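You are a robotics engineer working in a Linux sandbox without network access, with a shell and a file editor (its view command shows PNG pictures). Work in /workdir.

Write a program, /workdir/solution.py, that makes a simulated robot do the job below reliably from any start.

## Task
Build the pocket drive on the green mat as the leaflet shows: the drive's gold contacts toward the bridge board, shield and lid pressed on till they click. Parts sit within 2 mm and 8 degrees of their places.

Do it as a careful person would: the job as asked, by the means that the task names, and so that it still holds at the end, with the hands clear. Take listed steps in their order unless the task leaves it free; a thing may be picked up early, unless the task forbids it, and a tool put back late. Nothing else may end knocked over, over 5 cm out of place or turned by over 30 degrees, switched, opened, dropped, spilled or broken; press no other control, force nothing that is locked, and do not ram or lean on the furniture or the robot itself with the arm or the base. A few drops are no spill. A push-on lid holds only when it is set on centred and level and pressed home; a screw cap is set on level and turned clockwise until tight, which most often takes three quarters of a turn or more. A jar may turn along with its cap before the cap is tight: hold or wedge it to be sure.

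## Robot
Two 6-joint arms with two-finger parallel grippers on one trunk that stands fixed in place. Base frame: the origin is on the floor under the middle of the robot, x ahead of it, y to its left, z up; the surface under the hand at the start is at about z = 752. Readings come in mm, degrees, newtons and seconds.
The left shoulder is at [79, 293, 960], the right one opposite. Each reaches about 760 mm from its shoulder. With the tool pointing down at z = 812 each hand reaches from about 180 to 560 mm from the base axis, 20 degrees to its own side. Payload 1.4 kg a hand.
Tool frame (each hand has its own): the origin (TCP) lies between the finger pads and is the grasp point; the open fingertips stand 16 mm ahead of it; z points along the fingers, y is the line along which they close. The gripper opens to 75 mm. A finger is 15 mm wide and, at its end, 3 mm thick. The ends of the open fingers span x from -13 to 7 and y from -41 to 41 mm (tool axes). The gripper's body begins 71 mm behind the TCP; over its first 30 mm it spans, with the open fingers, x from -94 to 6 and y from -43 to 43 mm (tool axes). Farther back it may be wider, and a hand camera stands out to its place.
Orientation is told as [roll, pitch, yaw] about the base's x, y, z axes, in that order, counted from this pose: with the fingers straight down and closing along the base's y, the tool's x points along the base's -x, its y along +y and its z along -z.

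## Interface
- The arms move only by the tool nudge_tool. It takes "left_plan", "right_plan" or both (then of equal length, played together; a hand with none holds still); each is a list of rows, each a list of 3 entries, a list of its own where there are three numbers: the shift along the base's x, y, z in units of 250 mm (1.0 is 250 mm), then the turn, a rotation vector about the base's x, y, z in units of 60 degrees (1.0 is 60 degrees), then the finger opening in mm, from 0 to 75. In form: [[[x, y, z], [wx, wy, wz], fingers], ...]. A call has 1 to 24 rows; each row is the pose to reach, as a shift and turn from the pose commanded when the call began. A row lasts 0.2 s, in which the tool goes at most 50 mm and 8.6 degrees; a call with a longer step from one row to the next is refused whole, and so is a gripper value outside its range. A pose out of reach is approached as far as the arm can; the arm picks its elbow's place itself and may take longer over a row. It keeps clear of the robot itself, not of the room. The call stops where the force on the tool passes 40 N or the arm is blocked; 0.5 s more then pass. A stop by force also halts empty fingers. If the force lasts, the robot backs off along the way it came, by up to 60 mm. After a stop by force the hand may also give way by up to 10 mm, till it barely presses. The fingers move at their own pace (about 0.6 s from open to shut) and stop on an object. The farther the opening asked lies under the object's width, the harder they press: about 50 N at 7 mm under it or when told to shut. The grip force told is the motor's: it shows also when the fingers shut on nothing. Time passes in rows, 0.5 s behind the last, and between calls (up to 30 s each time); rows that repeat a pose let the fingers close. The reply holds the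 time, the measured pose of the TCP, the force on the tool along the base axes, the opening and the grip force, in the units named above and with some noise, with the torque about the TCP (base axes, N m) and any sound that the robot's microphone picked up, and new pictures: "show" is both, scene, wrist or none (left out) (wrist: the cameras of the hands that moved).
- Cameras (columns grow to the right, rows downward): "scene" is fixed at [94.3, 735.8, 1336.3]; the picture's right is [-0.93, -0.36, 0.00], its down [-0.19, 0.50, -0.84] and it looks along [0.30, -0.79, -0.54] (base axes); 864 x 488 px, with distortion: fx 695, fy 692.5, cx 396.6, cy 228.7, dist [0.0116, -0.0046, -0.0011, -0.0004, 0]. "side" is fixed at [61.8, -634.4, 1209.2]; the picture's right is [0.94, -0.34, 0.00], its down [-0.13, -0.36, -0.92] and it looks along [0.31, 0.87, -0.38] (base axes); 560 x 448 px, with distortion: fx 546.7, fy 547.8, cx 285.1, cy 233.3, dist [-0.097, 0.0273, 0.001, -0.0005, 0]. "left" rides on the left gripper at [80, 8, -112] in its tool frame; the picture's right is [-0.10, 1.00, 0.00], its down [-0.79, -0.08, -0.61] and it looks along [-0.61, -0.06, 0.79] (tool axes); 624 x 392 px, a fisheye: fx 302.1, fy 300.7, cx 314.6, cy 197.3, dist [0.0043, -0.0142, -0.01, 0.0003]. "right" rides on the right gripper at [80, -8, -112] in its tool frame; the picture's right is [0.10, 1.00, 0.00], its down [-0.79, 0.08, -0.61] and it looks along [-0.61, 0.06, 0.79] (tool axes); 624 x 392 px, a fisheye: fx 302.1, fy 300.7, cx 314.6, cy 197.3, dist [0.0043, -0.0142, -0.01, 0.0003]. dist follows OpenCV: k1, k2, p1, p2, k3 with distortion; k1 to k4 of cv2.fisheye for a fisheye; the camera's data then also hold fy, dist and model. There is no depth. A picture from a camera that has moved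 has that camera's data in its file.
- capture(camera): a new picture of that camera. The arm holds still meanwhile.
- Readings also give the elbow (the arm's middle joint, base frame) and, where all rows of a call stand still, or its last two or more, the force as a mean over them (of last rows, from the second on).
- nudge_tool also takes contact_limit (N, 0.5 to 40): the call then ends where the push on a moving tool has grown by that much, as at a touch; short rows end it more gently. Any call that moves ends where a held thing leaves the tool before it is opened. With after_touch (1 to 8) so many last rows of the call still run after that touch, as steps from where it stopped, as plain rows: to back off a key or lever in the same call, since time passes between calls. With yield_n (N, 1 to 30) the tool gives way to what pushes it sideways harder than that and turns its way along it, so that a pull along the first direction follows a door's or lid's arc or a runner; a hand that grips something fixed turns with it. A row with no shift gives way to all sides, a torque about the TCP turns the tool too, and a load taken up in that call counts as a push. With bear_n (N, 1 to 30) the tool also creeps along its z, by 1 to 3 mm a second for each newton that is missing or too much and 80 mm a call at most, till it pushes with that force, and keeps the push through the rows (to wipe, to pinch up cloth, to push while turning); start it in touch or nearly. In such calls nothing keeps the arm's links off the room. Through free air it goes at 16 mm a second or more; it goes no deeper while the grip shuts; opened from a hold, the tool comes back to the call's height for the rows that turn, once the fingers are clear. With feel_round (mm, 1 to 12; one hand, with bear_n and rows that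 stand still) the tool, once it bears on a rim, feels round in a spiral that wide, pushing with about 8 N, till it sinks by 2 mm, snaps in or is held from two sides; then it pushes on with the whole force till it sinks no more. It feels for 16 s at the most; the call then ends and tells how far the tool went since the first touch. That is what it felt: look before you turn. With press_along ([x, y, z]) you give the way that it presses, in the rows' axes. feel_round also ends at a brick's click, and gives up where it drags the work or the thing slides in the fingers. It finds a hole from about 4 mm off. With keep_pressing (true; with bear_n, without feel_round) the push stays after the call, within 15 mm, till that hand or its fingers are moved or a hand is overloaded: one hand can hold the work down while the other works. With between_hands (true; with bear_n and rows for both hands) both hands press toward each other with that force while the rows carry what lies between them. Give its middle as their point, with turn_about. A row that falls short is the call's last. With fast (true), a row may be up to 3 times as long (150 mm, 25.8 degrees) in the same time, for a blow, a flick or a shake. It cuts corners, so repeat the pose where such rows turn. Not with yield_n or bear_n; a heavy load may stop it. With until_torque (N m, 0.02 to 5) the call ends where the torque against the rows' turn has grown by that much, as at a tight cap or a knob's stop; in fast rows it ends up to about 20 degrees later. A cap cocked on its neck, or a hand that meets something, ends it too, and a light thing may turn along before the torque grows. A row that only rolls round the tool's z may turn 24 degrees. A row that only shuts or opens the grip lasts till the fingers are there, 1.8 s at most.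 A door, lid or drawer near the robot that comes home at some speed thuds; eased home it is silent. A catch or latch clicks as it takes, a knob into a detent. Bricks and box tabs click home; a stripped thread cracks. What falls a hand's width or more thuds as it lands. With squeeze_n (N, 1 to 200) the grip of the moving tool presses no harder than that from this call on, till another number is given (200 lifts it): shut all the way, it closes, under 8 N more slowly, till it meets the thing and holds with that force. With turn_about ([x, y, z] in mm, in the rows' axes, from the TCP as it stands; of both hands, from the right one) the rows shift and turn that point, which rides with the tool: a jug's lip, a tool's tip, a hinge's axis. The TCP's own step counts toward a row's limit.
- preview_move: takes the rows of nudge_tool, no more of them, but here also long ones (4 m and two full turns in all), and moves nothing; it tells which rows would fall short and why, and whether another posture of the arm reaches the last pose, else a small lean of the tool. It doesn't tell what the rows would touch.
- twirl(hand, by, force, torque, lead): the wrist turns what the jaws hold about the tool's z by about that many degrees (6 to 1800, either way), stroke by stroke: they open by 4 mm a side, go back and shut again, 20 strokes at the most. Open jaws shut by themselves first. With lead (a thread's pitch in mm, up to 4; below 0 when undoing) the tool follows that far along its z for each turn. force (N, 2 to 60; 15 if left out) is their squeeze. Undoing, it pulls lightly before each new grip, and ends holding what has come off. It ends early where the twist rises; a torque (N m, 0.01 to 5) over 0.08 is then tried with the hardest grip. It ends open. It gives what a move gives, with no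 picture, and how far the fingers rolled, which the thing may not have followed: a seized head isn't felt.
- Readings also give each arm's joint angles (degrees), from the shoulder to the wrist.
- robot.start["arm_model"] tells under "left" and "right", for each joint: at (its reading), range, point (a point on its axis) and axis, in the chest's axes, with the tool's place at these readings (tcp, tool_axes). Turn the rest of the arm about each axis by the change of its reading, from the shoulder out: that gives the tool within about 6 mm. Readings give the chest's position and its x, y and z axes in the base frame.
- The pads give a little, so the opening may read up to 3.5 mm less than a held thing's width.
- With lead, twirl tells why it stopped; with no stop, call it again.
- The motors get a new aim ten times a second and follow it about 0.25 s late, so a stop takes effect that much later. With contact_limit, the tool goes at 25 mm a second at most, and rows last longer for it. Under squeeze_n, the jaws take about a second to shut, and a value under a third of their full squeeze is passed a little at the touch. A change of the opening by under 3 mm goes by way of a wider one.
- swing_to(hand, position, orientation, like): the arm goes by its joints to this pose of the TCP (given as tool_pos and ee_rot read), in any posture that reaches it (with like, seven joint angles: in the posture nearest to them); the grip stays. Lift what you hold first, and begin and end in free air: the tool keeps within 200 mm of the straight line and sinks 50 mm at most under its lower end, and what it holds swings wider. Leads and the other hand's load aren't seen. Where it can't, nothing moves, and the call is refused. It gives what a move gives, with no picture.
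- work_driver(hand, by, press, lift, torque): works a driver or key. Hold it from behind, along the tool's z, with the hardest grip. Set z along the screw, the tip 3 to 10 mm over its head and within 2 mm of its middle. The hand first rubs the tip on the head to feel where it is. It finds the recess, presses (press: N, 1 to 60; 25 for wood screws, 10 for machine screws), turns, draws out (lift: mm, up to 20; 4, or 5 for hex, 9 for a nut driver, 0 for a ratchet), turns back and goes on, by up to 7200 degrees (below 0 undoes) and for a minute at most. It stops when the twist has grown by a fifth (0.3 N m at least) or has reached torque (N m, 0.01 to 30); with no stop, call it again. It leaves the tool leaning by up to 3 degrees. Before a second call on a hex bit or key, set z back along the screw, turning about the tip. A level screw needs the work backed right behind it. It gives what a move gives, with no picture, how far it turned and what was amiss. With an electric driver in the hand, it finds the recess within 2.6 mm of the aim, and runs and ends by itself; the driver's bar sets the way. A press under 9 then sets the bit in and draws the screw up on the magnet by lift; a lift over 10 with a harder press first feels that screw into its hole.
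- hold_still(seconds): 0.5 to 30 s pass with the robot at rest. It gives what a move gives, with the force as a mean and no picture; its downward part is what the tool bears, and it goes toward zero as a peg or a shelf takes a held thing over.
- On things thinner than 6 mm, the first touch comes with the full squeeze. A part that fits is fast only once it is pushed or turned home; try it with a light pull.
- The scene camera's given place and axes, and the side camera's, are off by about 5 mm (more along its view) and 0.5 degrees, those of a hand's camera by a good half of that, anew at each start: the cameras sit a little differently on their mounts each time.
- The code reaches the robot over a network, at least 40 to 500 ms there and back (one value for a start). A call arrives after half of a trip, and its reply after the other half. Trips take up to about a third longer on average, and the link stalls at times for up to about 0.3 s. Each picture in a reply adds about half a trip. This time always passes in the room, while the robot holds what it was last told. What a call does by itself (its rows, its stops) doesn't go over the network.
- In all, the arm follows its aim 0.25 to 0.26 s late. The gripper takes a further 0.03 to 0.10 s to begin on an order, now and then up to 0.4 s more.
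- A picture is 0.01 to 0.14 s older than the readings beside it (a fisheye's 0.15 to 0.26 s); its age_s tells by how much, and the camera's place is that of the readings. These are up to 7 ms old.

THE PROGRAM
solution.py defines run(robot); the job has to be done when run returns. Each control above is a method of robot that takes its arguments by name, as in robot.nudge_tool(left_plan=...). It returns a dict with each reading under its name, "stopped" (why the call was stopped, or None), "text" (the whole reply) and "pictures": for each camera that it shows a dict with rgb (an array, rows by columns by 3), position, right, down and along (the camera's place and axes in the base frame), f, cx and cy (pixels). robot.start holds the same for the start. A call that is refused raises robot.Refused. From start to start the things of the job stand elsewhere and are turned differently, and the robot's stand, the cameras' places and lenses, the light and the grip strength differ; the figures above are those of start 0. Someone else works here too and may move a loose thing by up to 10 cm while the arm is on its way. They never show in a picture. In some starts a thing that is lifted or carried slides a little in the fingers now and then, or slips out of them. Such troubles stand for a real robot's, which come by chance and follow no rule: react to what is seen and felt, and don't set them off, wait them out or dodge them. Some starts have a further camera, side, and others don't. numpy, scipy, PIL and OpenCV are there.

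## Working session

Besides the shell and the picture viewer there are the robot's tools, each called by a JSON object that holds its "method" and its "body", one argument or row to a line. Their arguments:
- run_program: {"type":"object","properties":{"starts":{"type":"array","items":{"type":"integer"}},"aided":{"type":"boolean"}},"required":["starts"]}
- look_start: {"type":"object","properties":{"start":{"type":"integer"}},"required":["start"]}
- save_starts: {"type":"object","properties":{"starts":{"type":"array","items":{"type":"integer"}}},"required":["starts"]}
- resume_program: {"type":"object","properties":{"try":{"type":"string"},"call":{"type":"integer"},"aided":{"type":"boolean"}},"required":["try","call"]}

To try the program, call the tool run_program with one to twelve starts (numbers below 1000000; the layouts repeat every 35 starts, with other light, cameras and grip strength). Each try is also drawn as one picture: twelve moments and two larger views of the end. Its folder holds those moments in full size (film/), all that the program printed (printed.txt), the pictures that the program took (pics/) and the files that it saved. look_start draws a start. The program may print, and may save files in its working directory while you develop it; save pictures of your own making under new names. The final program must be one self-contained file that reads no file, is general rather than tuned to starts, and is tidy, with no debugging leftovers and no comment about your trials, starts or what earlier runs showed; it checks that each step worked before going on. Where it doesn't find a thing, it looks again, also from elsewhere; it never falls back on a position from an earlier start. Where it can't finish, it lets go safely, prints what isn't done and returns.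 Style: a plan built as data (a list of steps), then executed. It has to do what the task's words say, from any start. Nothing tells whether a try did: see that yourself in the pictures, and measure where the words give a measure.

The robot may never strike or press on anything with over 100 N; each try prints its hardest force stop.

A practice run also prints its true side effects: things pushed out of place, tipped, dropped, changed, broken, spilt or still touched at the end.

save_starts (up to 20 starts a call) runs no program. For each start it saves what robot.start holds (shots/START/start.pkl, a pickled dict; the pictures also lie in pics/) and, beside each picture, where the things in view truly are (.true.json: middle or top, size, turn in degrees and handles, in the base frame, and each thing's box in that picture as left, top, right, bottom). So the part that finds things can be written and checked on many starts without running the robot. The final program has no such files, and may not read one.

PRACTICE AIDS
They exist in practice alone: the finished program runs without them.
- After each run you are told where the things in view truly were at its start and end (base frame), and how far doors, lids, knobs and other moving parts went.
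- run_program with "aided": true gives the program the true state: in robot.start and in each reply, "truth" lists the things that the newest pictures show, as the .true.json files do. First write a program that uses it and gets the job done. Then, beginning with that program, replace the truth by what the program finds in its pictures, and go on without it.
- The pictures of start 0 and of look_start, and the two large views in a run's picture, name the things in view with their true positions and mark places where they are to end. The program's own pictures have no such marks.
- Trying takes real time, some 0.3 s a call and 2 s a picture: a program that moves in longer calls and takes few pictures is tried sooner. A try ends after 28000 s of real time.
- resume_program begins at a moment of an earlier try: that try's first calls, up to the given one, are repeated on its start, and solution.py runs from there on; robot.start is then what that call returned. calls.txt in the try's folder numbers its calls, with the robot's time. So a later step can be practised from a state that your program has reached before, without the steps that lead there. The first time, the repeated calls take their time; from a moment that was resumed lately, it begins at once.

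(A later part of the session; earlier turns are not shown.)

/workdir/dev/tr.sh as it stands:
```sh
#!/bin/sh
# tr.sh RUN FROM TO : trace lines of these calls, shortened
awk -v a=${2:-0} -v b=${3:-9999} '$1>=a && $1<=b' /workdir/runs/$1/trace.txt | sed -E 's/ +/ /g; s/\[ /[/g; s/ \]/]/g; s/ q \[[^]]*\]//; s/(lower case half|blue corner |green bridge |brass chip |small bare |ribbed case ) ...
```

{"method": "run_program", "body": {
  "starts": [2,4,5,7],
  "aided": true
}}

```text
start 2: the program ran to its end; ended at 1106 s after 334 calls; force stops 0; side effects: none; picture: runs/020_start2/film.png
truly, at the start (base frame, mm): lower case half middle [325.0, -59.0, 758.0], turned -136.0 degrees; blue corner bumper middle [313.0, 45.0, 758.0], turned -105.0 degrees; blue corner bumper middle [447.0, -88.0, 758.0], turned -163.0 degrees; blue corner bumper middle [510.0, -70.0, 758.0], turned 24.0 degrees; blue corner bumper middle [228.0, 50.0, 758.0], turned 174.0 degrees; green bridge board middle [331.0, 169.0, 770.0], turned -79.0 degrees; small bare drive middle [400.0, 183.0, 770.0], turned -79.0 degrees; brass chip shield middle [282.0, 160.0, 769.0], turned -79.0 degrees; ribbed case lid middle [462.0, 23.0, 758.0], turned -101.0 degrees; parts board middle [350.0, 173.0, 761.0], turned -79.0 degrees; donor board middle [265.0, -285.0, 770.0], turned -90.0 degrees; board rest middle [265.0, -285.0, 759.0], turned -90.0 degrees; head stack middle [275.0, 373.0, 773.0], turned -90.0 degrees; burnt board middle [450.0, -280.0, 756.0], turned -90.0 degrees; parts board middle [275.0, 420.0, 764.0], turned -90.0 degrees; blue magnet yoke middle [275.0, 436.0, 769.0], turned -90.0 degrees
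truly, at the end (base frame, mm): lower case half middle [324.0, -58.0, 758.0], turned -136.0 degrees; blue corner bumper middle [323.0, -92.0, 761.0], turned -136.0 degrees; blue corner bumper middle [341.0, -9.0, 761.0], turned 44.0 degrees; blue corner bumper middle [373.0, -43.0, 761.0], turned -46.0 degrees; blue corner bumper middle [290.0, -58.0, 761.0], turned 134.0 degrees; green bridge board middle [293.0, -89.0, 761.0], turned -136.0 degrees; small bare drive middle [331.0, -51.0, 762.0], turned -136.0 degrees; brass chip shield middle [299.0, -94.0, 761.0], turned -136.0 degrees; ribbed case lid middle [324.0, -58.0, 764.0], turned -136.0 degrees; head stack middle [275.0, 373.0, 773.0], turned -90.0 degrees; brass thumb screw middle [240.0, -430.0, 773.0], turned -90.0 degrees; blue magnet yoke middle [275.0, 436.0, 769.0], turned -90.0 degrees; parts board middle [275.0, 420.0, 764.0], turned -90.0 degrees; donor board middle [265.0, -285.0, 770.0], turned -90.0 degrees; screw rest middle [240.0, -430.0, 759.0], turned -90.0 degrees; silver magnet yoke middle [275.0, 478.0, 771.0], turned -90.0 degrees
bumper 3 into its pocket: the bumper does not sit in the fingers as it should
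bumper 3 into its pocket: the bumper cannot be held at the right height
drive between the bumpers, contacts toward the board: the case is not where it was
drive between the bumpers, contacts toward the board: the left arm stopped: stopped in row 24 (left hand): the held thin
drive between the bumpers, contacts toward the board: the drive slipped in the fingers
drive between the bumpers, contacts toward the board: the drive does not sit in the fingers as it should
The pocket drive is built.

start 4: the program ran to its end; ended at 740 s after 222 calls; force stops 0; side effects: none; picture: runs/020_start4/film.png
truly, at the start (base frame, mm): lower case half middle [600.0, -28.0, 758.0], turned 123.0 degrees; blue corner bumper middle [365.0, -60.0, 758.0], turned -146.0 degrees; blue corner bumper middle [468.0, -142.0, 758.0], turned 84.0 degrees; blue corner bumper middle [467.0, -99.0, 758.0], turned -122.0 degrees; blue corner bumper middle [377.0, -131.0, 758.0], turned -159.0 degrees; green bridge board middle [464.0, 171.0, 770.0], turned -90.0 degrees; small bare drive middle [534.0, 172.0, 770.0], turned -90.0 degrees; brass chip shield middle [414.0, 171.0, 769.0], turned -90.0 degrees; ribbed case lid middle [541.0, -176.0, 758.0], turned -102.0 degrees; donor board middle [415.0, -335.0, 770.0], turned -90.0 degrees; board rest middle [415.0, -335.0, 759.0], turned -90.0 degrees; parts board middle [484.0, 172.0, 761.0], turned -90.0 degrees; head stack middle [425.0, 323.0, 773.0], turned -90.0 degrees; brass thumb screw middle [390.0, -480.0, 773.0], turned -90.0 degrees; parts board middle [425.0, 370.0, 764.0], turned -90.0 degrees; screw rest middle [390.0, -480.0, 759.0], turned -90.0 degrees
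truly, at the end (base frame, mm): lower case half middle [415.0, 0.0, 758.0], turned 149.0 degrees; blue corner bumper middle [467.0, -4.0, 761.0], turned -31.0 degrees; blue corner bumper middle [406.0, 33.0, 761.0], turned 58.0 degrees; blue corner bumper middle [442.0, -43.0, 761.0], turned -121.0 degrees; blue corner bumper middle [382.0, -7.0, 761.0], turned 149.0 degrees; green bridge board middle [379.0, 23.0, 761.0], turned 149.0 degrees; small bare drive middle [424.0, -6.0, 762.0], turned 149.0 degrees; brass chip shield middle [375.0, 16.0, 761.0], turned 149.0 degrees; ribbed case lid middle [415.0, 0.0, 764.0], turned 148.0 degrees; donor board middle [415.0, -335.0, 770.0], turned -90.0 degrees; brass thumb screw middle [390.0, -480.0, 773.0], turned -90.0 degrees; blue magnet yoke middle [425.0, 386.0, 769.0], turned -90.0 degrees; head stack middle [425.0, 323.0, 773.0], turned -90.0 degrees; silver magnet yoke middle [425.0, 428.0, 771.0], turned -90.0 degrees; board rest middle [415.0, -335.0, 759.0], turned -90.0 degrees; parts board middle [425.0, 370.0, 764.0], turned -90.0 degrees
bumper 2 into its pocket: the fingers did not close on the bumper as they should
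The pocket drive is built.

start 5: the program ran to its end; ended at 670 s after 223 calls; force stops 0; side effects: none; picture: runs/020_start5/film.png
truly, at the start (base frame, mm): lower case half middle [537.0, -4.0, 758.0], turned 147.0 degrees; blue corner bumper middle [357.0, 44.0, 758.0], turned 73.0 degrees; blue corner bumper middle [529.0, 249.0, 758.0], turned -59.0 degrees; blue corner bumper middle [556.0, -95.0, 758.0], turned -84.0 degrees; blue corner bumper middle [419.0, 30.0, 758.0], turned -22.0 degrees; green bridge board middle [471.0, 142.0, 770.0], turned -89.0 degrees; small bare drive middle [541.0, 144.0, 770.0], turned -89.0 degrees; brass chip shield middle [421.0, 141.0, 769.0], turned -89.0 degrees; ribbed case lid middle [426.0, -162.0, 758.0], turned 109.0 degrees; brass thumb screw middle [340.0, -430.0, 773.0], turned -90.0 degrees; screw rest middle [340.0, -430.0, 759.0], turned -90.0 degrees; donor board middle [365.0, -285.0, 770.0], turned -90.0 degrees; board rest middle [365.0, -285.0, 759.0], turned -90.0 degrees; scrap tray middle [390.0, -627.0, 763.0], turned -90.0 degrees; parts board middle [491.0, 143.0, 761.0], turned -89.0 degrees; head stack middle [375.0, 373.0, 773.0], turned -90.0 degrees
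truly, at the end (base frame, mm): lower case half middle [359.0, -53.0, 758.0], turned -149.0 degrees; blue corner bumper middle [410.0, -49.0, 761.0], turned -60.0 degrees; blue corner bumper middle [350.0, -85.0, 761.0], turned -149.0 degrees; blue corner bumper middle [326.0, -45.0, 761.0], turned 120.0 degrees; blue corner bumper middle [387.0, -10.0, 761.0], turned 29.0 degrees; green bridge board middle [322.0, -75.0, 761.0], turned -149.0 degrees; small bare drive middle [368.0, -47.0, 762.0], turned -150.0 degrees; brass chip shield middle [326.0, -81.0, 761.0], turned -149.0 degrees; ribbed case lid middle [359.0, -53.0, 764.0], turned -150.0 degrees; brass thumb screw middle [340.0, -430.0, 773.0], turned -90.0 degrees; head stack middle [375.0, 373.0, 773.0], turned -90.0 degrees; blue magnet yoke middle [375.0, 436.0, 769.0], turned -90.0 degrees; screw rest middle [340.0, -430.0, 759.0], turned -90.0 degrees; donor board middle [365.0, -285.0, 770.0], turned -90.0 degrees; parts board middle [375.0, 420.0, 764.0], turned -90.0 degrees; silver magnet yoke middle [375.0, 478.0, 771.0], turned -90.0 degrees
bumper 1 into its pocket: the bumper does not sit in the fingers as it should
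bumper 1 into its pocket: the bumper does not sit in the fingers as it should
The pocket drive is built.

start 7: the program ran to its end; ended at 1455 s after 409 calls; force stops 0; side effects: none; picture: runs/020_start7/film.png
truly, at the start (base frame, mm): lower case half middle [472.0, -128.0, 758.0], turned 99.0 degrees; blue corner bumper middle [447.0, 24.0, 758.0], turned -99.0 degrees; blue corner bumper middle [209.0, 173.0, 758.0], turned 138.0 degrees; blue corner bumper middle [266.0, 103.0, 758.0], turned 68.0 degrees; blue corner bumper middle [404.0, 79.0, 758.0], turned 19.0 degrees; green bridge board middle [365.0, 184.0, 770.0], turned -89.0 degrees; small bare drive middle [435.0, 186.0, 770.0], turned -89.0 degrees; brass chip shield middle [315.0, 183.0, 769.0], turned -89.0 degrees; ribbed case lid middle [342.0, -86.0, 758.0], turned 47.0 degrees; donor board middle [265.0, -285.0, 770.0], turned -90.0 degrees; board rest middle [265.0, -285.0, 759.0], turned -90.0 degrees; parts board middle [385.0, 185.0, 761.0], turned -89.0 degrees; burnt board middle [450.0, -280.0, 756.0], turned -90.0 degrees; head stack middle [275.0, 373.0, 773.0], turned -90.0 degrees; brass thumb screw middle [240.0, -430.0, 773.0], turned -90.0 degrees; screw rest middle [240.0, -430.0, 759.0], turned -90.0 degrees
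truly, at the end (base frame, mm): lower case half middle [323.0, 38.0, 758.0], turned -150.0 degrees; blue corner bumper middle [375.0, 41.0, 761.0], turned -60.0 degrees; blue corner bumper middle [290.0, 46.0, 761.0], turned 120.0 degrees; blue corner bumper middle [351.0, 81.0, 761.0], turned 30.0 degrees; blue corner bumper middle [313.0, 5.0, 761.0], turned -150.0 degrees; green bridge board middle [285.0, 17.0, 761.0], turned -151.0 degrees; small bare drive middle [332.0, 43.0, 762.0], turned -150.0 degrees; brass chip shield middle [290.0, 10.0, 761.0], turned -152.0 degrees; ribbed case lid middle [323.0, 38.0, 764.0], turned -150.0 degrees; head stack middle [275.0, 373.0, 773.0], turned -90.0 degrees; brass thumb screw middle [240.0, -430.0, 773.0], turned -90.0 degrees; blue magnet yoke middle [275.0, 436.0, 769.0], turned -90.0 degrees; parts board middle [275.0, 420.0, 764.0], turned -90.0 degrees; donor board middle [265.0, -285.0, 770.0], turned -90.0 degrees; silver magnet yoke middle [275.0, 478.0, 771.0], turned -90.0 degrees; screw rest middle [240.0, -430.0, 759.0], turned -90.0 degrees
bumper 1 into its pocket: the bumper does not sit in the fingers as it should
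bumper 2 into its pocket: the bumper does not sit in the fingers as it should
bumper 2 into its pocket: the bumper does not sit in the fingers as it should
bumper 2 into its pocket: the bumper does not sit in the fingers as it should
bumper 2 into its pocket: the bumper does not sit in the fingers as it should
bumper 2 into its pocket: the bumper does not sit in the fingers as it should
bumper 2 into its pocket: the bumper does not sit in the fingers as it should
check the drive: a drive sits askew
stand up parts that fell or sit askew: the fingers did not close on the drive as they should
check the drive: a drive sits askew
stand up parts that fell or sit askew: the fingers did not close on the drive as they should
The pocket drive is built.
```

```bash
cd /workdir && rm -rf src_v2 && cp -r src src_v2 && for r in 2 4 5 7; do echo "== $r"; grep -E "gripped|held bumper|TROUBLE" runs/020_start$r/trace.txt | grep -v -E "held (case|lid|drive|bridge|chip)" | sed -E 's/ +/ /g' | cut -c1-120 | awk '/gripped/ && !/2.05$/ {next} {print}' | head -40; done
```

```text
== 2
49 gripped [ 0.5 -0.85 -0.19 -0.23 0.27 -0.02] 1.20 2.05
50 held bumper [ 0.09 0.07 -0. -0. -0. -0.41] 0.34 0.21
51 held bumper [ 0.26 0.2 -0. -0. -0. -0.21] 0.32 0.19
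52 held bumper [-0.2 -0.04 0. -0. -0. -0.14] 0.29 0.19
57 held bumper [ 0.08 0.02 -0. -0. -0. -0.14] 0.28 0.19
70 gripped [ 0.05 -0.24 0.06 -0.02 0.24 0.03] 1.20 2.05
71 held bumper [-0. -0.56 0. 0. 0. -0.05] 0.33 0.21
72 held bumper [ 0.14 -0.45 -0. 0. 0. 0.1 ] 0.24 0.20
74 held bumper [ 0. -0.42 0. 0. 0. -0.03] 0.28 0.20
84 gripped [ 0.78 -0.35 -0.59 -0.18 -0.11 -0.05] 1.50 2.05
85 held bumper [0.03 2.39 0. 0. 0. 0.24] 0.21 0.14
85 TROUBLE the bumper does not sit in the fingers as it should
88 held bumper [-0.03 2.43 0. 0. -0. 0.07] 0.25 0.15
99 gripped [-0.25 0.15 0.06 -0.06 0.19 -0.09] 1.40 2.05
100 held bumper [ 0.15 -0.81 0. -0. -0. -0.52] 0.26 0.61
101 held bumper [ 0.23 -0.87 -0. -0. -0. -0.43] 0.26 0.61
118 gripped [ 0.33 -1.2 -1.24 -0.06 0.15 0.11] 1.20 2.05
119 held bumper [ 2.86 0.09 0. -0. -0. -0.24] 0.36 0.22
120 held bumper [ 3.68 0.13 0. -0. -0. 0.01] 0.24 0.21
122 held bumper [-1.2 0.12 -0. -0. -0. -0.24] 0.27 0.20
125 gripped [-0.88 -0.27 -1.31 -0.15 0.32 -0.17] 1.20 2.05
126 held bumper [ 0.95 0.17 0. -0. -0. -0.11] 0.23 0.23
127 held bumper [-0.55 0.09 -0. -0. -0. -0.24] 0.25 0.22
130 gripped [ 0.33 0.3 -0.59 -0.19 -0.29 -0.04] 1.50 2.05
131 held bumper [ 0.62 0.18 -0. -0. -0. -0.02] 0.28 0.25
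133 held bumper [-0.61 0.11 -0. -0. -0. 0.05] 0.28 0.24
138 gripped [-0.41 -0.49 -0.63 -0.11 0.11 -0.03] 1.30 2.05
139 held bumper [ 1.13 0.2 0. -0. -0. -0.13] 0.24 0.24
139 TROUBLE the bumper cannot be held at the right height
141 held bumper [ 1.41 0.13 0. -0. 0. 0.01] 0.41 0.24
156 gripped [-0.32 -0.41 0.37 -0.1 0.03 0. ] 1.00 2.05
157 held bumper [-0.09 0.13 -0. -0. 0. -0.04] 0.44 0.28
158 held bumper [-0.21 0.24 -0. 0. -0. -0.32] 0.27 0.28
159 held bumper [ 0.08 -0.1 -0. -0. -0. -0.05] 0.26 0.28
170 gripped [-0.32 -0. -0.92 0.22 -0.03 0.01] 0.90 2.05
171 held bumper [ 0.22 -0.24 0. -0. 0. -0.06] 0.39 0.66
172 held bumper [ 0.36 -0.17 0. 0. 0. -0.3 ] 0.36 0.66
174 held bumper [ 0.48 0.2 -0. 0. 0. 0.2 ] 0.30 0.66
178 gripped [-0.14 -0. -0.13 0.03 0.17 -0.13] 1.00 2.05
179 held bumper [-1.43 0.02 -0. 0. 0. -0.29] 0.36 0.61
== 4
75 gripped [-1.52 -1.12 -2.34 0.04 0.1 0.15] 0.90 2.05
76 held bumper [ 0.07 -0.53 0. 0. 0. 0.02] 0.46 0.25
77 held bumper [ 0.26 0.94 -0. 0. 0. -0.22] 0.26 0.22
78 held bumper [-0.02 -0.53 -0. 0. 0. -0.05] 0.31 0.22
81 gripped [1.1 0.02 0.51 0.02 0. 0.16] 1.60 2.05
82 held bumper [ 0.18 0.5 0. 0. 0. -0.27] 0.28 0.29
83 held bumper [-0.09 0.04 0. 0. 0. -0.19] 0.24 0.30
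95 gripped [-0.64 1.08 -1.02 0.1 0.11 -0.13] 0.00 2.05
95 TROUBLE the fingers did not close on the bumper as they should
108 gripped [-1.09 -1.28 0.41 -0.15 0.35 -0.35] 0.80 2.05
109 held bumper [-0.04 0.78 0. 0. 0. -0.19] 0.40 0.67
110 held bumper [-0.06 0.73 0. 0. -0. -0.39] 0.28 0.67
126 gripped [-0.84 0.51 -1.27 -0.1 0.13 -0.13] 1.10 2.05
127 held bumper [ 0.09 -0.45 -0. 0. 0. 0.39] 0.20 0.19
128 held bumper [ 0.16 -0.01 -0. 0. 0. 0.24] 0.25 0.18
130 held bumper [ 0.11 -1.07 -0. 0. 0. 0.34] 0.23 0.18
133 gripped [0.03 0.16 0.38 0.07 0.18 0.12] 1.30 2.05
134 held bumper [ 0.23 -0.25 -0. 0. 0. 0.4 ] 0.29 0.22
135 held bumper [-0.02 -0.18 0. 0. 0. 0.31] 0.28 0.22
143 gripped [ 0.3 -0.02 0.05 -0.08 0.16 -0.13] 1.00 2.05
144 held bumper [-0.92 0.12 -0. 0. 0. 0.38] 0.37 0.62
145 held bumper [-1.03 0.15 -0. 0. 0. 0.41] 0.28 0.62
147 held bumper [ 0.35 0.1 -0. 0. 0. -0.14] 0.31 0.62
152 held bumper [-0.04 0.03 -0. 0. 0. -0.17] 0.32 0.62
161 gripped [-0.34 -0.96 -0.04 -0.05 -0.23 -0.2 ] 1.00 2.05
162 held bumper [ 0.09 0.04 -0. -0. -0. -0.16] 0.30 0.65
163 held bumper [ 0.22 0.09 -0. -0. -0. 0.35] 0.22 0.65
164 held bumper [ 0.11 0.57 -0. -0. -0. -0.05] 0.32 0.65
== 5
64 gripped [ 0.64 0.73 -0.74 0.04 0.04 0.04] 1.30 2.05
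65 held bumper [ 1.17 -0.1 0. -0. 0. -0.22] 0.23 0.18
66 held bumper [ 1.03 0.01 0. -0. -0. -0.58] 0.20 0.18
68 held bumper [-0.42 0.16 -0. -0. -0. -0.33] 0.21 0.17
71 gripped [-0.65 0.13 0.02 0.16 0.23 0. ] 1.30 2.05
72 held bumper [ 2.54 -0.01 0. -0. -0. -0.31] 0.31 0.13
72 TROUBLE the bumper does not sit in the fingers as it should
75 held bumper [ 2.57 -0.12 0. 0. -0. -0.12] 0.27 0.13
90 gripped [ 0.16 -0.01 -1.02 0.13 -0. 0.17] 1.00 2.05
91 held bumper [ 2.43 -0.15 0. -0. -0. -0.14] 0.30 0.16
93 held bumper [ 2.33 -0.03 0. -0. -0. -0.2 ] 0.43 0.16
95 held bumper [-1.07 0.21 -0. -0. -0. -0.34] 0.30 0.16
98 gripped [-0.38 0.28 -1.82 0.04 0.25 -0.04] 1.40 2.05
99 held bumper [ 1.9 0.04 0. -0. -0. -0.47] 0.24 0.13
99 TROUBLE the bumper does not sit in the fingers as it should
102 held bumper [ 1.87 0. 0. -0. -0. -0.08] 0.25 0.14
116 gripped [ 0.54 -1.13 -0.53 -0.3 0.14 0.17] 1.40 2.05
117 held bumper [ 1.31 -0.04 0. -0. -0. -0.25] 0.34 0.18
119 held bumper [ 1.42 0.04 0. -0. -0. -0.59] 0.21 0.17
121 held bumper [-0.6 0.09 -0. -0. -0. -0.37] 0.20 0.17
124 gripped [-0.17 0.09 -0.52 -0.12 0.27 0.05] 1.40 2.05
125 held bumper [ 0.75 0.02 0. -0. -0. -0.58] 0.24 0.17
126 held bumper [-0.55 0.14 -0. -0. -0. -0.4 ] 0.23 0.16
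134 gripped [-0.66 0.12 -0.68 -0. 0.07 0.21] 1.10 2.05
135 held bumper [ 0.3 0. 0. -0. -0. -0.3] 0.26 0.18
136 held bumper [ 0.32 0.12 -0. -0. -0. -0.31] 0.27 0.17
137 held bumper [-0.25 0.08 -0. -0. -0. -0.35] 0.25 0.16
149 gripped [-0.62 -0.53 -0.16 -0.11 0.21 -0.1 ] 1.00 2.05
150 held bumper [0.43 0.14 0. 0. 0. 0.25] 0.41 0.30
152 held bumper [ 0.33 0.47 -0. -0. -0. -0.17] 0.27 0.29
153 held bumper [ 1.04 -0.11 0. 0. -0. -0.06] 0.24 0.29
162 held bumper [-0.52 0.12 0. -0. -0. 0.1 ] 0.28 0.64
164 held bumper [-0.48 -0. 0. -0. -0. -0.36] 0.46 0.64
176 gripped [-0.02 -0.02 0.07 -0.11 0.13 -0.19] 1.20 2.05
177 held bumper [ 0.15 0.22 0. -0. 0. -0.38] 0.47 0.30
178 held bumper [ 0.44 -0.82 -0. 0. 0. 0.16] 0.31 0.30
179 held bumper [-0.03 1.11 0. 0. 0. 0.31] 0.24 0.28
== 7
58 gripped [ 0.11 0.53 -0.91 0.11 -0.17 0.13] 1.40 2.05
59 held bumper [ 2.25 -0.29 0. -0. 0. -0.04] 0.25 0.12
59 TROUBLE the bumper does not sit in the fingers as it should
62 held bumper [ 2.07 -0.18 0. -0. -0. 0.01] 0.20 0.12
79 gripped [-0.35 -0.4 -0.53 0.12 -0.04 -0.06] 1.40 2.05
80 held bumper [ 0.07 -0.79 -0. 0. 0. 0.04] 0.35 0.21
81 held bumper [ 0.32 -0.59 -0. 0. 0. 0.13] 0.32 0.19
82 held bumper [-0.2 0.33 0. 0. 0. 0.07] 0.37 0.20
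92 gripped [ 0.32 -0.76 -1.67 0.18 0.01 0.03] 1.30 2.05
93 held bumper [ 0.64 -0.12 0. -0. -0. -0.04] 0.20 0.15
93 TROUBLE the bumper does not sit in the fingers as it should
95 held bumper [ 0.59 -0.11 0. -0. -0. -0.03] 0.19 0.15
110 gripped [-0.83 -0.1 -1.57 0.18 0.09 -0.02] 1.20 2.05
111 held bumper [ 0.93 -0.1 0. -0. -0. -0.19] 0.22 0.12
111 TROUBLE the bumper does not sit in the fingers as it should
113 held bumper [ 0.85 -0.05 0. -0. -0. -0.04] 0.19 0.12
126 gripped [-0.21 -0.87 0.3 0.06 -0.01 -0.09] 1.20 2.05
127 held bumper [ 0.76 -0.01 0. -0. -0. -0.18] 0.24 0.15
127 TROUBLE the bumper does not sit in the fingers as it should
129 held bumper [ 0.73 0. 0. -0. -0. -0.13] 0.17 0.14
142 gripped [-0.66 -0.22 -1.88 0.07 0.1 -0.02] 1.40 2.05
143 held bumper [ 0.05 -0.08 0. -0. -0. 0.04] 0.20 0.14
143 TROUBLE the bumper does not sit in the fingers as it should
145 held bumper [ 0.04 -0.02 0. -0. -0. 0.02] 0.16 0.13
159 gripped [ 0.06 0.29 -0.58 0.13 -0.06 -0.12] 1.20 2.05
160 held bumper [ 0.49 -0.01 0. -0. -0. -0.19] 0.23 0.15
160 TROUBLE the bumper does not sit in the fingers as it should
162 held bumper [ 0.53 0.04 -0. -0. -0. -0.23] 0.16 0.15
176 gripped [ 0.1 -0.06 -1.83 0.11 0.01 -0.11] 1.10 2.05
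177 held bumper [ 0.94 -0.01 0. -0. -0. -0.31] 0.19 0.15
177 TROUBLE the bumper does not sit in the fingers as it should
179 held bumper [ 0.9 0. 0. -0. -0. -0.22] 0.15 0.14
194 gripped [-0.31 -0.64 0.41 -0.04 -0.05 0.07] 1.10 2.05
195 held bumper [ 0.51 -0.04 0. -0. -0. -0.36] 0.24 0.16
197 held bumper [ 0.42 0.2 -0. -0. -0. -0.2 ] 0.29 0.15
198 held bumper [-0.1 -0.05 0. -0. -0. -0.15] 0.33 0.15
208 gripped [-0.76 -0.01 0.01 -0.36 0.17 0.16] 1.50 2.05
209 held bumper [-0.68 -0.04 0. -0. -0. -0.21] 0.27 0.16
210 held bumper [-0.68 0.07 -0. -0. -0. -0.37] 0.23 0.15
212 held bumper [-0.58 0.2 -0. -0. -0. -0.29] 0.23 0.15
```

```bash
cd /workdir/dev && S=3 BOX="(250,120,400,230)" C=4 python show.py 020_start7 59p 59 80p 80 143p 143 197p 197
```

```text
(no output)
```

View /workdir/view/s1.png

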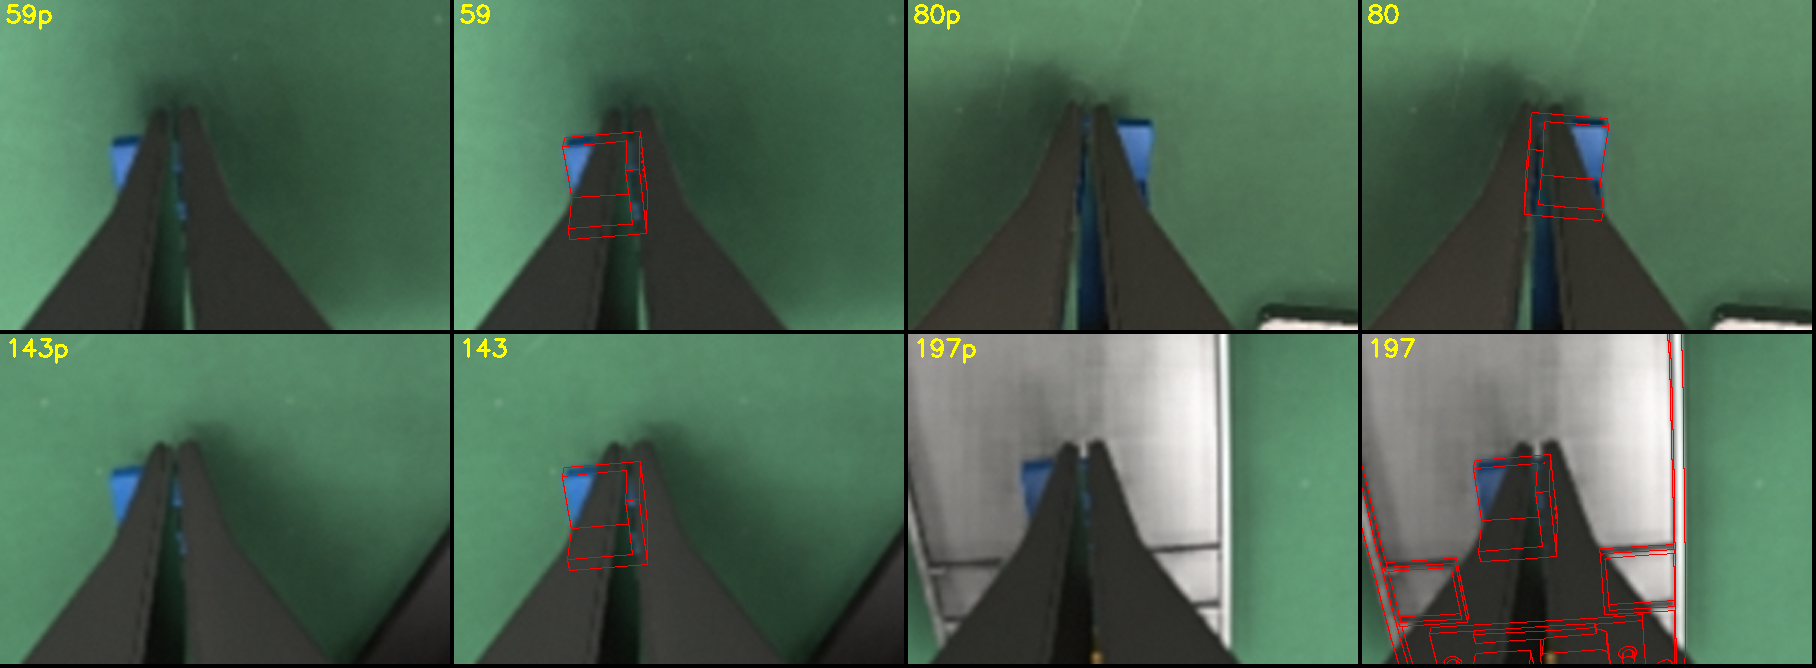

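```bash
cd /workdir/dev && V=" \. |update|held bumper" W=150 ./tr.sh 020_start2 112 140
```

```text
114 pick bumper [335.1 63.51 752. -0. -0. 88.98] moved 0.66 0.20 doubt 0.91
114 truth bumper in 24.3,23.8 y1 t0 z2 | bumper 334,66 y90 t0 z0 | bumper in -46.4,23.9 y90 t0 z2 | bumper 228,50 y174 t0 z0
118 gripped [0.33 -1.2 -1.24 -0.06 0.15 0.11] 1.20 2.05
122 truth half 325,-58 y-136 t0 z0 | bumper in 24.3,23.8 y1 t0 z2 | bumper in -9.9,-0.2 y-180 t0 z2 | bumper in -46.4,23.9 y90 t0 z2 | bumper 228,50 y
122 touch [0.45 0.83 -2.03 -0.05 0.27 0.23] pressing 3.08 grip off by -3.27
125 gripped [-0.88 -0.27 -1.31 -0.15 0.32 -0.17] 1.20 2.05
127 truth half 325,-58 y-136 t0 z0 | bumper in 24.3,23.8 y1 t0 z2 | bumper in -9.2,0.5 y-180 t0 z2 | bumper in -46.4,23.9 y90 t0 z2 | bumper 228,50 y1
127 touch [-0.95 0.01 -1.15 -0.14 -0.01 -0.19] pressing 2.34 grip off by -2.46
130 gripped [0.33 0.3 -0.59 -0.19 -0.29 -0.04] 1.50 2.05
133 truth half 325,-58 y-136 t0 z0 | bumper in 24.3,23.8 y1 t0 z2 | bumper in -10.6,0.5 y-180 t0 z2 | bumper in -46.4,23.9 y90 t0 z2 | bumper 228,50 y
133 touch [0.59 -0.41 -1.28 -0.24 0.12 -0.25] pressing 3.69 grip off by -1.87
138 gripped [-0.41 -0.49 -0.63 -0.11 0.11 -0.03] 1.30 2.05
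139 TROUBLE the bumper cannot be held at the right height
```

```bash
cd /workdir/dev && grep -n "TROUBLE" ../runs/020_start2/trace.txt; for r in 2 4 5 7; do echo == $r; grep -E " touch " ../runs/020_start$r/trace.txt | sed -E 's/ +/ /g' | awk '{printf "%s:%s(%s) ", $1, $NF, $(NF-4)} END {print ""}'; done
```

```text
259:85 TROUBLE the bumper does not sit in the fingers as it should
429:139 TROUBLE the bumper cannot be held at the right height
643:200 TROUBLE the case is not where it was
756:232 TROUBLE the left arm stopped: stopped in row 24 (left hand): the held thing left the tool; the commanded pose is now the measured one
760:235 TROUBLE the drive slipped in the fingers
893:278 TROUBLE the drive does not sit in the fingers as it should
== 2
20:0.47(2.59) 35:-2.14(2.89) 41:-1.27(2.49) 52:-0.83(2.40) 57:-0.86(3.84) 74:-0.55(3.79) 122:-3.27(3.08) 127:-2.46(2.34) 133:-1.87(3.69) 159:0.27(3.25) 174:-2.81(2.94) 180:-1.00(2.59) 
== 4
42:0.04(2.44) 59:-1.67(3.64) 66:-1.27(3.71) 78:-3.28(2.24) 83:-0.03(2.71) 130:-2.71(3.42) 135:-0.32(2.52) 147:-0.74(3.67) 152:-0.62(4.12) 164:-0.91(2.23) 
== 5
38:-2.87(3.19) 43:-1.47(2.25) 56:-0.96(2.51) 68:-1.80(3.43) 95:-3.01(2.94) 121:-1.73(3.66) 126:-1.45(2.63) 137:-1.25(2.39) 153:1.10(3.90) 179:-0.21(2.49) 
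== 7
35:-1.08(3.27) 49:-1.48(2.81) 82:0.13(3.57) 198:-0.02(2.93) 212:-0.98(3.62) 229:-1.64(3.48) 235:-1.87(2.53) 241:-1.18(2.84) 
```

```bash
cd /workdir/dev && V=" \. |held bumper" W=170 ./tr.sh 020_start2 183 236
```

```text
184 ===== check the bumpers
185 update case [-0.22 -0.02 0.11 0.08 -0.09 -0.13] 0.39 0.36 0.74
185 view bumper (0 0 1) [-0.89 -0.25 0.46 0.71 6.57 1.74] 0.56 True
185 checked bumper [-0.84 -0.2 0.17 0.78 6.25 1.65] False
185 view bumper (0 0 1) [0.42 1.16 -1.04 1.61 -1.58 -1.61] 0.54 True
185 checked bumper [0.31 0.57 0.01 1.42 -1.54 -1.58] False
185 view bumper (0 0 1) [1.21 -0.02 -0.93 0.84 -2.35 0.17] 0.65 True
185 checked bumper [0.65 -0.14 0.03 0.8 -1.84 0.2] False
185 view bumper (0 0 1) [0.44 -0.69 -0.71 -0.91 -0.59 0.11] 0.52 True
185 checked bumper [0.35 -0.6 -0.07 -0.87 -0.61 0.13] False
186 update case [-0.72 -0.41 1.03 -0.1 -0.04 -0.01] 1.96 0.34 1.00
186 view bumper (0 0 1) [0.09 1.17 -1.38 3.81 1.09 1.75] 0.57 True
186 checked bumper [-0.56 -0.03 1.08 1.99 3.75 1.63] True
186 view bumper (0 0 1) [0.81 0.52 -0.89 -0.28 -1.89 -1.72] 0.51 True
186 checked bumper [0.3 0.24 0.34 0.27 -1.64 -1.61] True
186 view bumper (0 0 1) [0.45 -0.42 -0.3 -1.89 -1.07 -0.76] 0.59 True
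186 checked bumper [0.45 -0.3 0.18 -0.78 -1.61 -0.39] True
186 view bumper (0 0 1) [-0.5 -0.45 0.93 -0.61 5.49 -0.25] 0.48 True
186 checked bumper [-0.02 -0.51 0.54 -0.81 1.92 -0.2] True
186 truth bumper in 23.6,23.0 y1 t0 z2 | bumper in -46.3,-23.4 y-180 t0 z2 | bumper in -46.4,22.5 y90 t0 z2 | bumper in 23.7,-22.9 y-90 t0 z2 | board in 43.1,0.0 y0 t0 z4
186 ===== drive between the bumpers, contacts toward the board
186 move left drive [0. 0. 2.8 0. 0. 0.] [332.01 -52.19 757.15 0.01 0.02 -135.8] 1.50 True
189 update drive [0.02 0.69 -0.08 0.55 0.06 0.33] 3.02 0.23 1.00
189 pick drive [400.69 181.85 765.96 -0.02 -0.02 -79.59] moved 0.07 0.02 doubt 0.42
189 truth drive 400,183 y-79 t0 z14
192 gripped [-1.07 0.51 0.44 -0.02 0.07 0.13] 53.10 53.70
193 held drive [0.01 0.11 -0.12 -0.04 0.3 -0.08] 0.26 0.90
194 held drive [-0.4 0.08 0.45 0.54 0.56 0.03] 0.30 0.90
194 update case [-0.68 0.14 0.42 -0.01 -0.26 0.03] 1.23 0.32 0.31
195 held drive [-0.61 0.11 0.75 0.34 0.85 -0.04] 0.28 0.89
195 update case [0.28 0.26 0.3 0.07 -0.31 0.12] 1.28 0.34 0.31
195 truth half 325,-59 y-136 t0 z0 | board in 43.1,0.0 y0 t0 z4 | drive in -11.3,1.2 y0 t0 z19
195 hover [0.05 1.24 14.39 0.03 0.47 -0.17]
196 held drive [-0.95 0.03 1.04 0.18 4.46 0.04] 0.34 0.90
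196 update case [0.07 -0.13 -0.28 0.58 -0.05 -0.04] 2.37 0.36 0.39
196 truth half 325,-59 y-136 t0 z0 | board in 43.1,0.0 y0 t0 z4 | drive in -14.1,-0.2 y0 t4 z10
196 landed drive [-2.05 0.14 6.62 -0.23 4.05 0.08] pressing 1.43
197 held drive [-1.2 0.02 1.29 -0.14 7.04 -0.08] 0.40 0.90
197 update case [-0.21 0.39 -0.28 0.59 0.14 0.02] 2.97 0.41 0.44
197 truth half 325,-59 y-136 t0 z0 | board in 43.1,0.0 y0 t0 z4 | drive in -14.1,-0.2 y0 t7 z6
197 deeper [-2.32 0.06 3.92 -0.53 6.67 -0.04] pressing 3.34
198 held drive [-1.17 0.05 1.32 0.03 6.81 -0.04] 0.39 0.90
198 update case [-1.21 -0.16 -1.21 0.4 0.11 0.28] 6.92 0.40 0.44
198 truth half 325,-59 y-136 t0 z0 | board in 43.1,0.0 y0 t0 z4 | drive in -14.1,-0.2 y0 t7 z6
198 deeper [-2.23 0.14 3.71 -0.38 6.66 -0.06] pressing 7.13
199 held drive [-1.41 0.03 1.61 -0.25 10.63 -0.02] 0.41 0.90
199 update case [0.75 0.49 0.65 0.77 -0.15 -0.04] 4.10 0.47 0.41
199 truth half 325,-59 y-136 t0 z0 | board in 43.1,0.0 y0 t0 z4 | drive in -15.6,-0.3 y1 t5 z8
199 landed drive [-3.53 -0.13 5.42 -0.28 4.65 0.22] pressing 1.73
200 held drive [-1.57 0. 1.88 -0.31 12.44 -0.04] 0.44 0.90
200 not measured case (0.48 0.44 True)
200 TROUBLE the case is not where it was
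203 held drive [-1.72 -0. 2.06 0.27 12.67 -0.05] 0.34 0.89
209 ===== find the parts
209 found case False True [324.26 -59.38 752.05 0.01 0. -135.73]
209 found lid True False [461.36 21.9 751.95 -0. -0. -101.3]
209 found drive True True [264.31 27.45 752. 0. 0. 30.08]
209 ===== stand up parts that fell or sit askew
210 board end (0.35 0.83)
210 search case (0 0 1) [323. -59. 752.] (0.35 0.87 True)
210 board end (0.80 0.79)
210 search case (0 0 1) [374. -224. 752.] None
210 board end (0.56 0.81)
210 search case (0 0 1) [578. -203. 752.] (0.59 0.64 False)
210 view case (0 0 1) [-0. -0.01 -0. -0.04 0.01 0.] 0.35 True
211 view case (0 0 1) [-0.02 0.63 0.9 0.43 -0.21 0.09] 0.35 True
212 view case (0 0 1) [-0.87 0.76 1.04 0.95 -0.37 -0.18] 0.40 True
212 examined (((0 0 1) [0.35 0.35 0.4])) [323.86 -60.08 753.16 0.17 -0.7 -135.77]
212 truth half 324,-58 y-136 t0 z0 | lid 401,55 y-97 t0 z0
213 update case [0.73 0.62 -0.96 0.4 0.01 -0.21] 2.05 0.32 0.78
213 search drive (0 0 1) [266. 28. 752.] (0.24 1.00 True)
213 search drive (0 0 1) [324.89 -63.25 754.29] (0.68 0.89 False)
213 search drive (0 0 1) [316. -36.59 754.29] (0.68 0.81 False)
213 view drive (0 0 1) [0.01 0.02 0.01 0.03 -0.06 0.01] 0.24 True
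214 update case [-0.42 -0.12 0.78 0.1 0.44 0.11] 2.78 0.32 0.97
214 view drive (0 0 1) [-0.04 0.07 -0.77 0.1 1.31 -0.2] 0.24 True
218 view drive (0 0 1) [1.04 -0.29 0.79 1.14 1.69 -0.53] 0.27 True
218 examined (((0 0 1) [0.24 0.24 0.27])) [264.28 26.63 751.46 0.42 -0.26 29.52]
218 truth drive 264,28 y30 t0 z0
218 ===== bring the case within reach
218 ===== bridge board onto its pins
218 ===== check the bridge board
219 update case [-0.88 0.02 0.59 -0.28 0.86 -0.24] 6.17 0.31 0.99
219 view bridge board (0 0 1) [-0.47 1.3 1.78 3.15 2.15 0.55] 0.48 True
219 checked bridge board [-0.11 0.79 0.28 3.05 2.05 0.54] False
220 update case [-0.48 -0.16 0.81 -0.44 0.32 0.27] 3.51 0.37 0.78
220 view bridge board (0 0 1) [-0.3 0.43 -1.62 -0.24 2.46 0.25] 0.39 True
220 checked bridge board [-0.23 0.48 0.05 1.24 2.36 0.27] True
220 truth bumper in 24.3,23.8 y1 t0 z2 | bumper in -46.3,-23.4 y-180 t8 z2 | bumper in -46.4,23.9 y90 t0 z2 | bumper in 23.7,-22.9 y-90 t0 z2 | board in 43.8,0.8 y0 t0 z4
220 ===== shield over the chip
220 ===== press the shield till it clicks
220 ===== bumper 1 into its pocket
220 ===== bumper 2 into its pocket
220 ===== bumper 3 into its pocket
220 ===== bumper 4 into its pocket
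220 ===== check the bumpers
221 update case [-0.28 -0.42 0.58 0.07 0.4 -0.18] 2.49 0.37 0.73
221 view bumper (0 0 1) [-1.12 -0.1 0.68 1.77 6.45 1.62] 0.56 True
221 checked bumper [-1.08 -0.06 0.21 1.74 6.13 1.52] False
221 view bumper (0 0 1) [0.48 0.71 -1.41 -1.71 -0.46 0.95] 0.53 True
221 checked bumper [0.32 0.05 -0.24 -1.41 -0.54 0.92] False
221 view bumper (0 0 1) [0.99 0.43 -0.32 0.25 3.38 -0.1] 0.61 True
221 checked bumper [0.65 0.34 0.3 0.3 2.94 -0.12] False
221 view bumper (0 0 1) [0.23 -1.05 -1.1 -0.59 -0.37 0.35] 0.54 True
221 checked bumper [0.11 -0.91 -0.14 -0.53 -0.44 0.37] False
222 update case [-1.03 -0.56 0.55 0.25 0.71 0.35] 5.08 0.33 1.00
222 view bumper (0 0 1) [0.13 1.08 -1.59 2.47 0.21 1.67] 0.55 True
222 checked bumper [-0.57 -0.05 1.27 2.29 2.56 1.5] False
222 view bumper (0 0 1) [1.18 0.51 -1.39 0.66 -1.35 -2.04] 0.53 True
222 checked bumper [0.4 -0.02 0.33 0.58 -1.18 -0.73] True
222 view bumper (0 0 1) [0.17 -0.27 0.32 -2.21 5.41 -0.99] 0.56 True
222 checked bumper [-0.01 0.01 1.17 -1.01 4.03 -0.45] True
222 view bumper (0 0 1) [-0.89 -0.71 1.1 0.92 8.21 0.92] 0.45 True
222 checked bumper [-0.37 -0.83 0.03 0.01 3.7 0.31] True
224 update case [-1.08 0.09 0.45 0.01 0.99 -0.39] 8.03 0.31 1.00
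224 view bumper (0 0 1) [-0.8 -0.24 1.02 -1.85 1.37 1.89] 0.35 True
224 checked bumper [-0.63 -0.25 0.41 -0.75 2.6 1.67] True
224 view bumper (0 0 1) [-0.32 0.33 -0.04 1.16 2.94 0.34] 0.57 True
224 checked bumper [0.06 0.02 0.49 0.71 0.88 -0.24] True
224 view bumper (0 0 1) [0.2 0.92 -0.72 0.76 6.77 0.11] 0.49 True
224 checked bumper [-0.23 0.06 1.02 -0.52 5.74 -0.38] True
224 view bumper (0 0 1) [0.71 -0.29 -1.14 1.47 -0.61 0.8] 0.58 True
224 checked bumper [-0.31 -0.73 0.26 0.29 3.16 0.37] True
224 truth bumper in 24.3,23.8 y1 t0 z2 | bumper in -46.3,-23.4 y-180 t8 z2 | bumper in -46.4,23.9 y90 t0 z2 | bumper in 23.7,-22.9 y-90 t0 z2 | board in 43.8,0.8 y0 t0 z4
224 ===== drive between the bumpers, contacts toward the board
224 move left drive [0. 0. 2.8 0. 0. 0.] [331.07 -52.56 757.11 0.01 0. -136.09] 1.50 True
227 update case [-2.14 1.87 -1.3 0.58 0.46 0.37] 10.75 0.32 0.79
227 update drive [-0.3 0.56 -0.08 -0.11 -0.14 -0.05] 0.34 0.23 1.00
227 pick drive [263.78 26.85 752. -0. -0. 29.49] moved 0.54 0.03 doubt 0.30
227 truth drive 264,28 y30 t0 z0
230 gripped [0.72 0.51 -0.6 0. 0.21 -0.12] 53.20 53.70
231 held drive [-1.07 0.03 -0.09 -0.03 -0.1 0.02] 0.24 0.89
232 TROUBLE the left arm stopped: stopped in row 24 (left hand): the held thing left the tool; the commanded pose is now the measured one
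235 TROUBLE the drive slipped in the fingers
```

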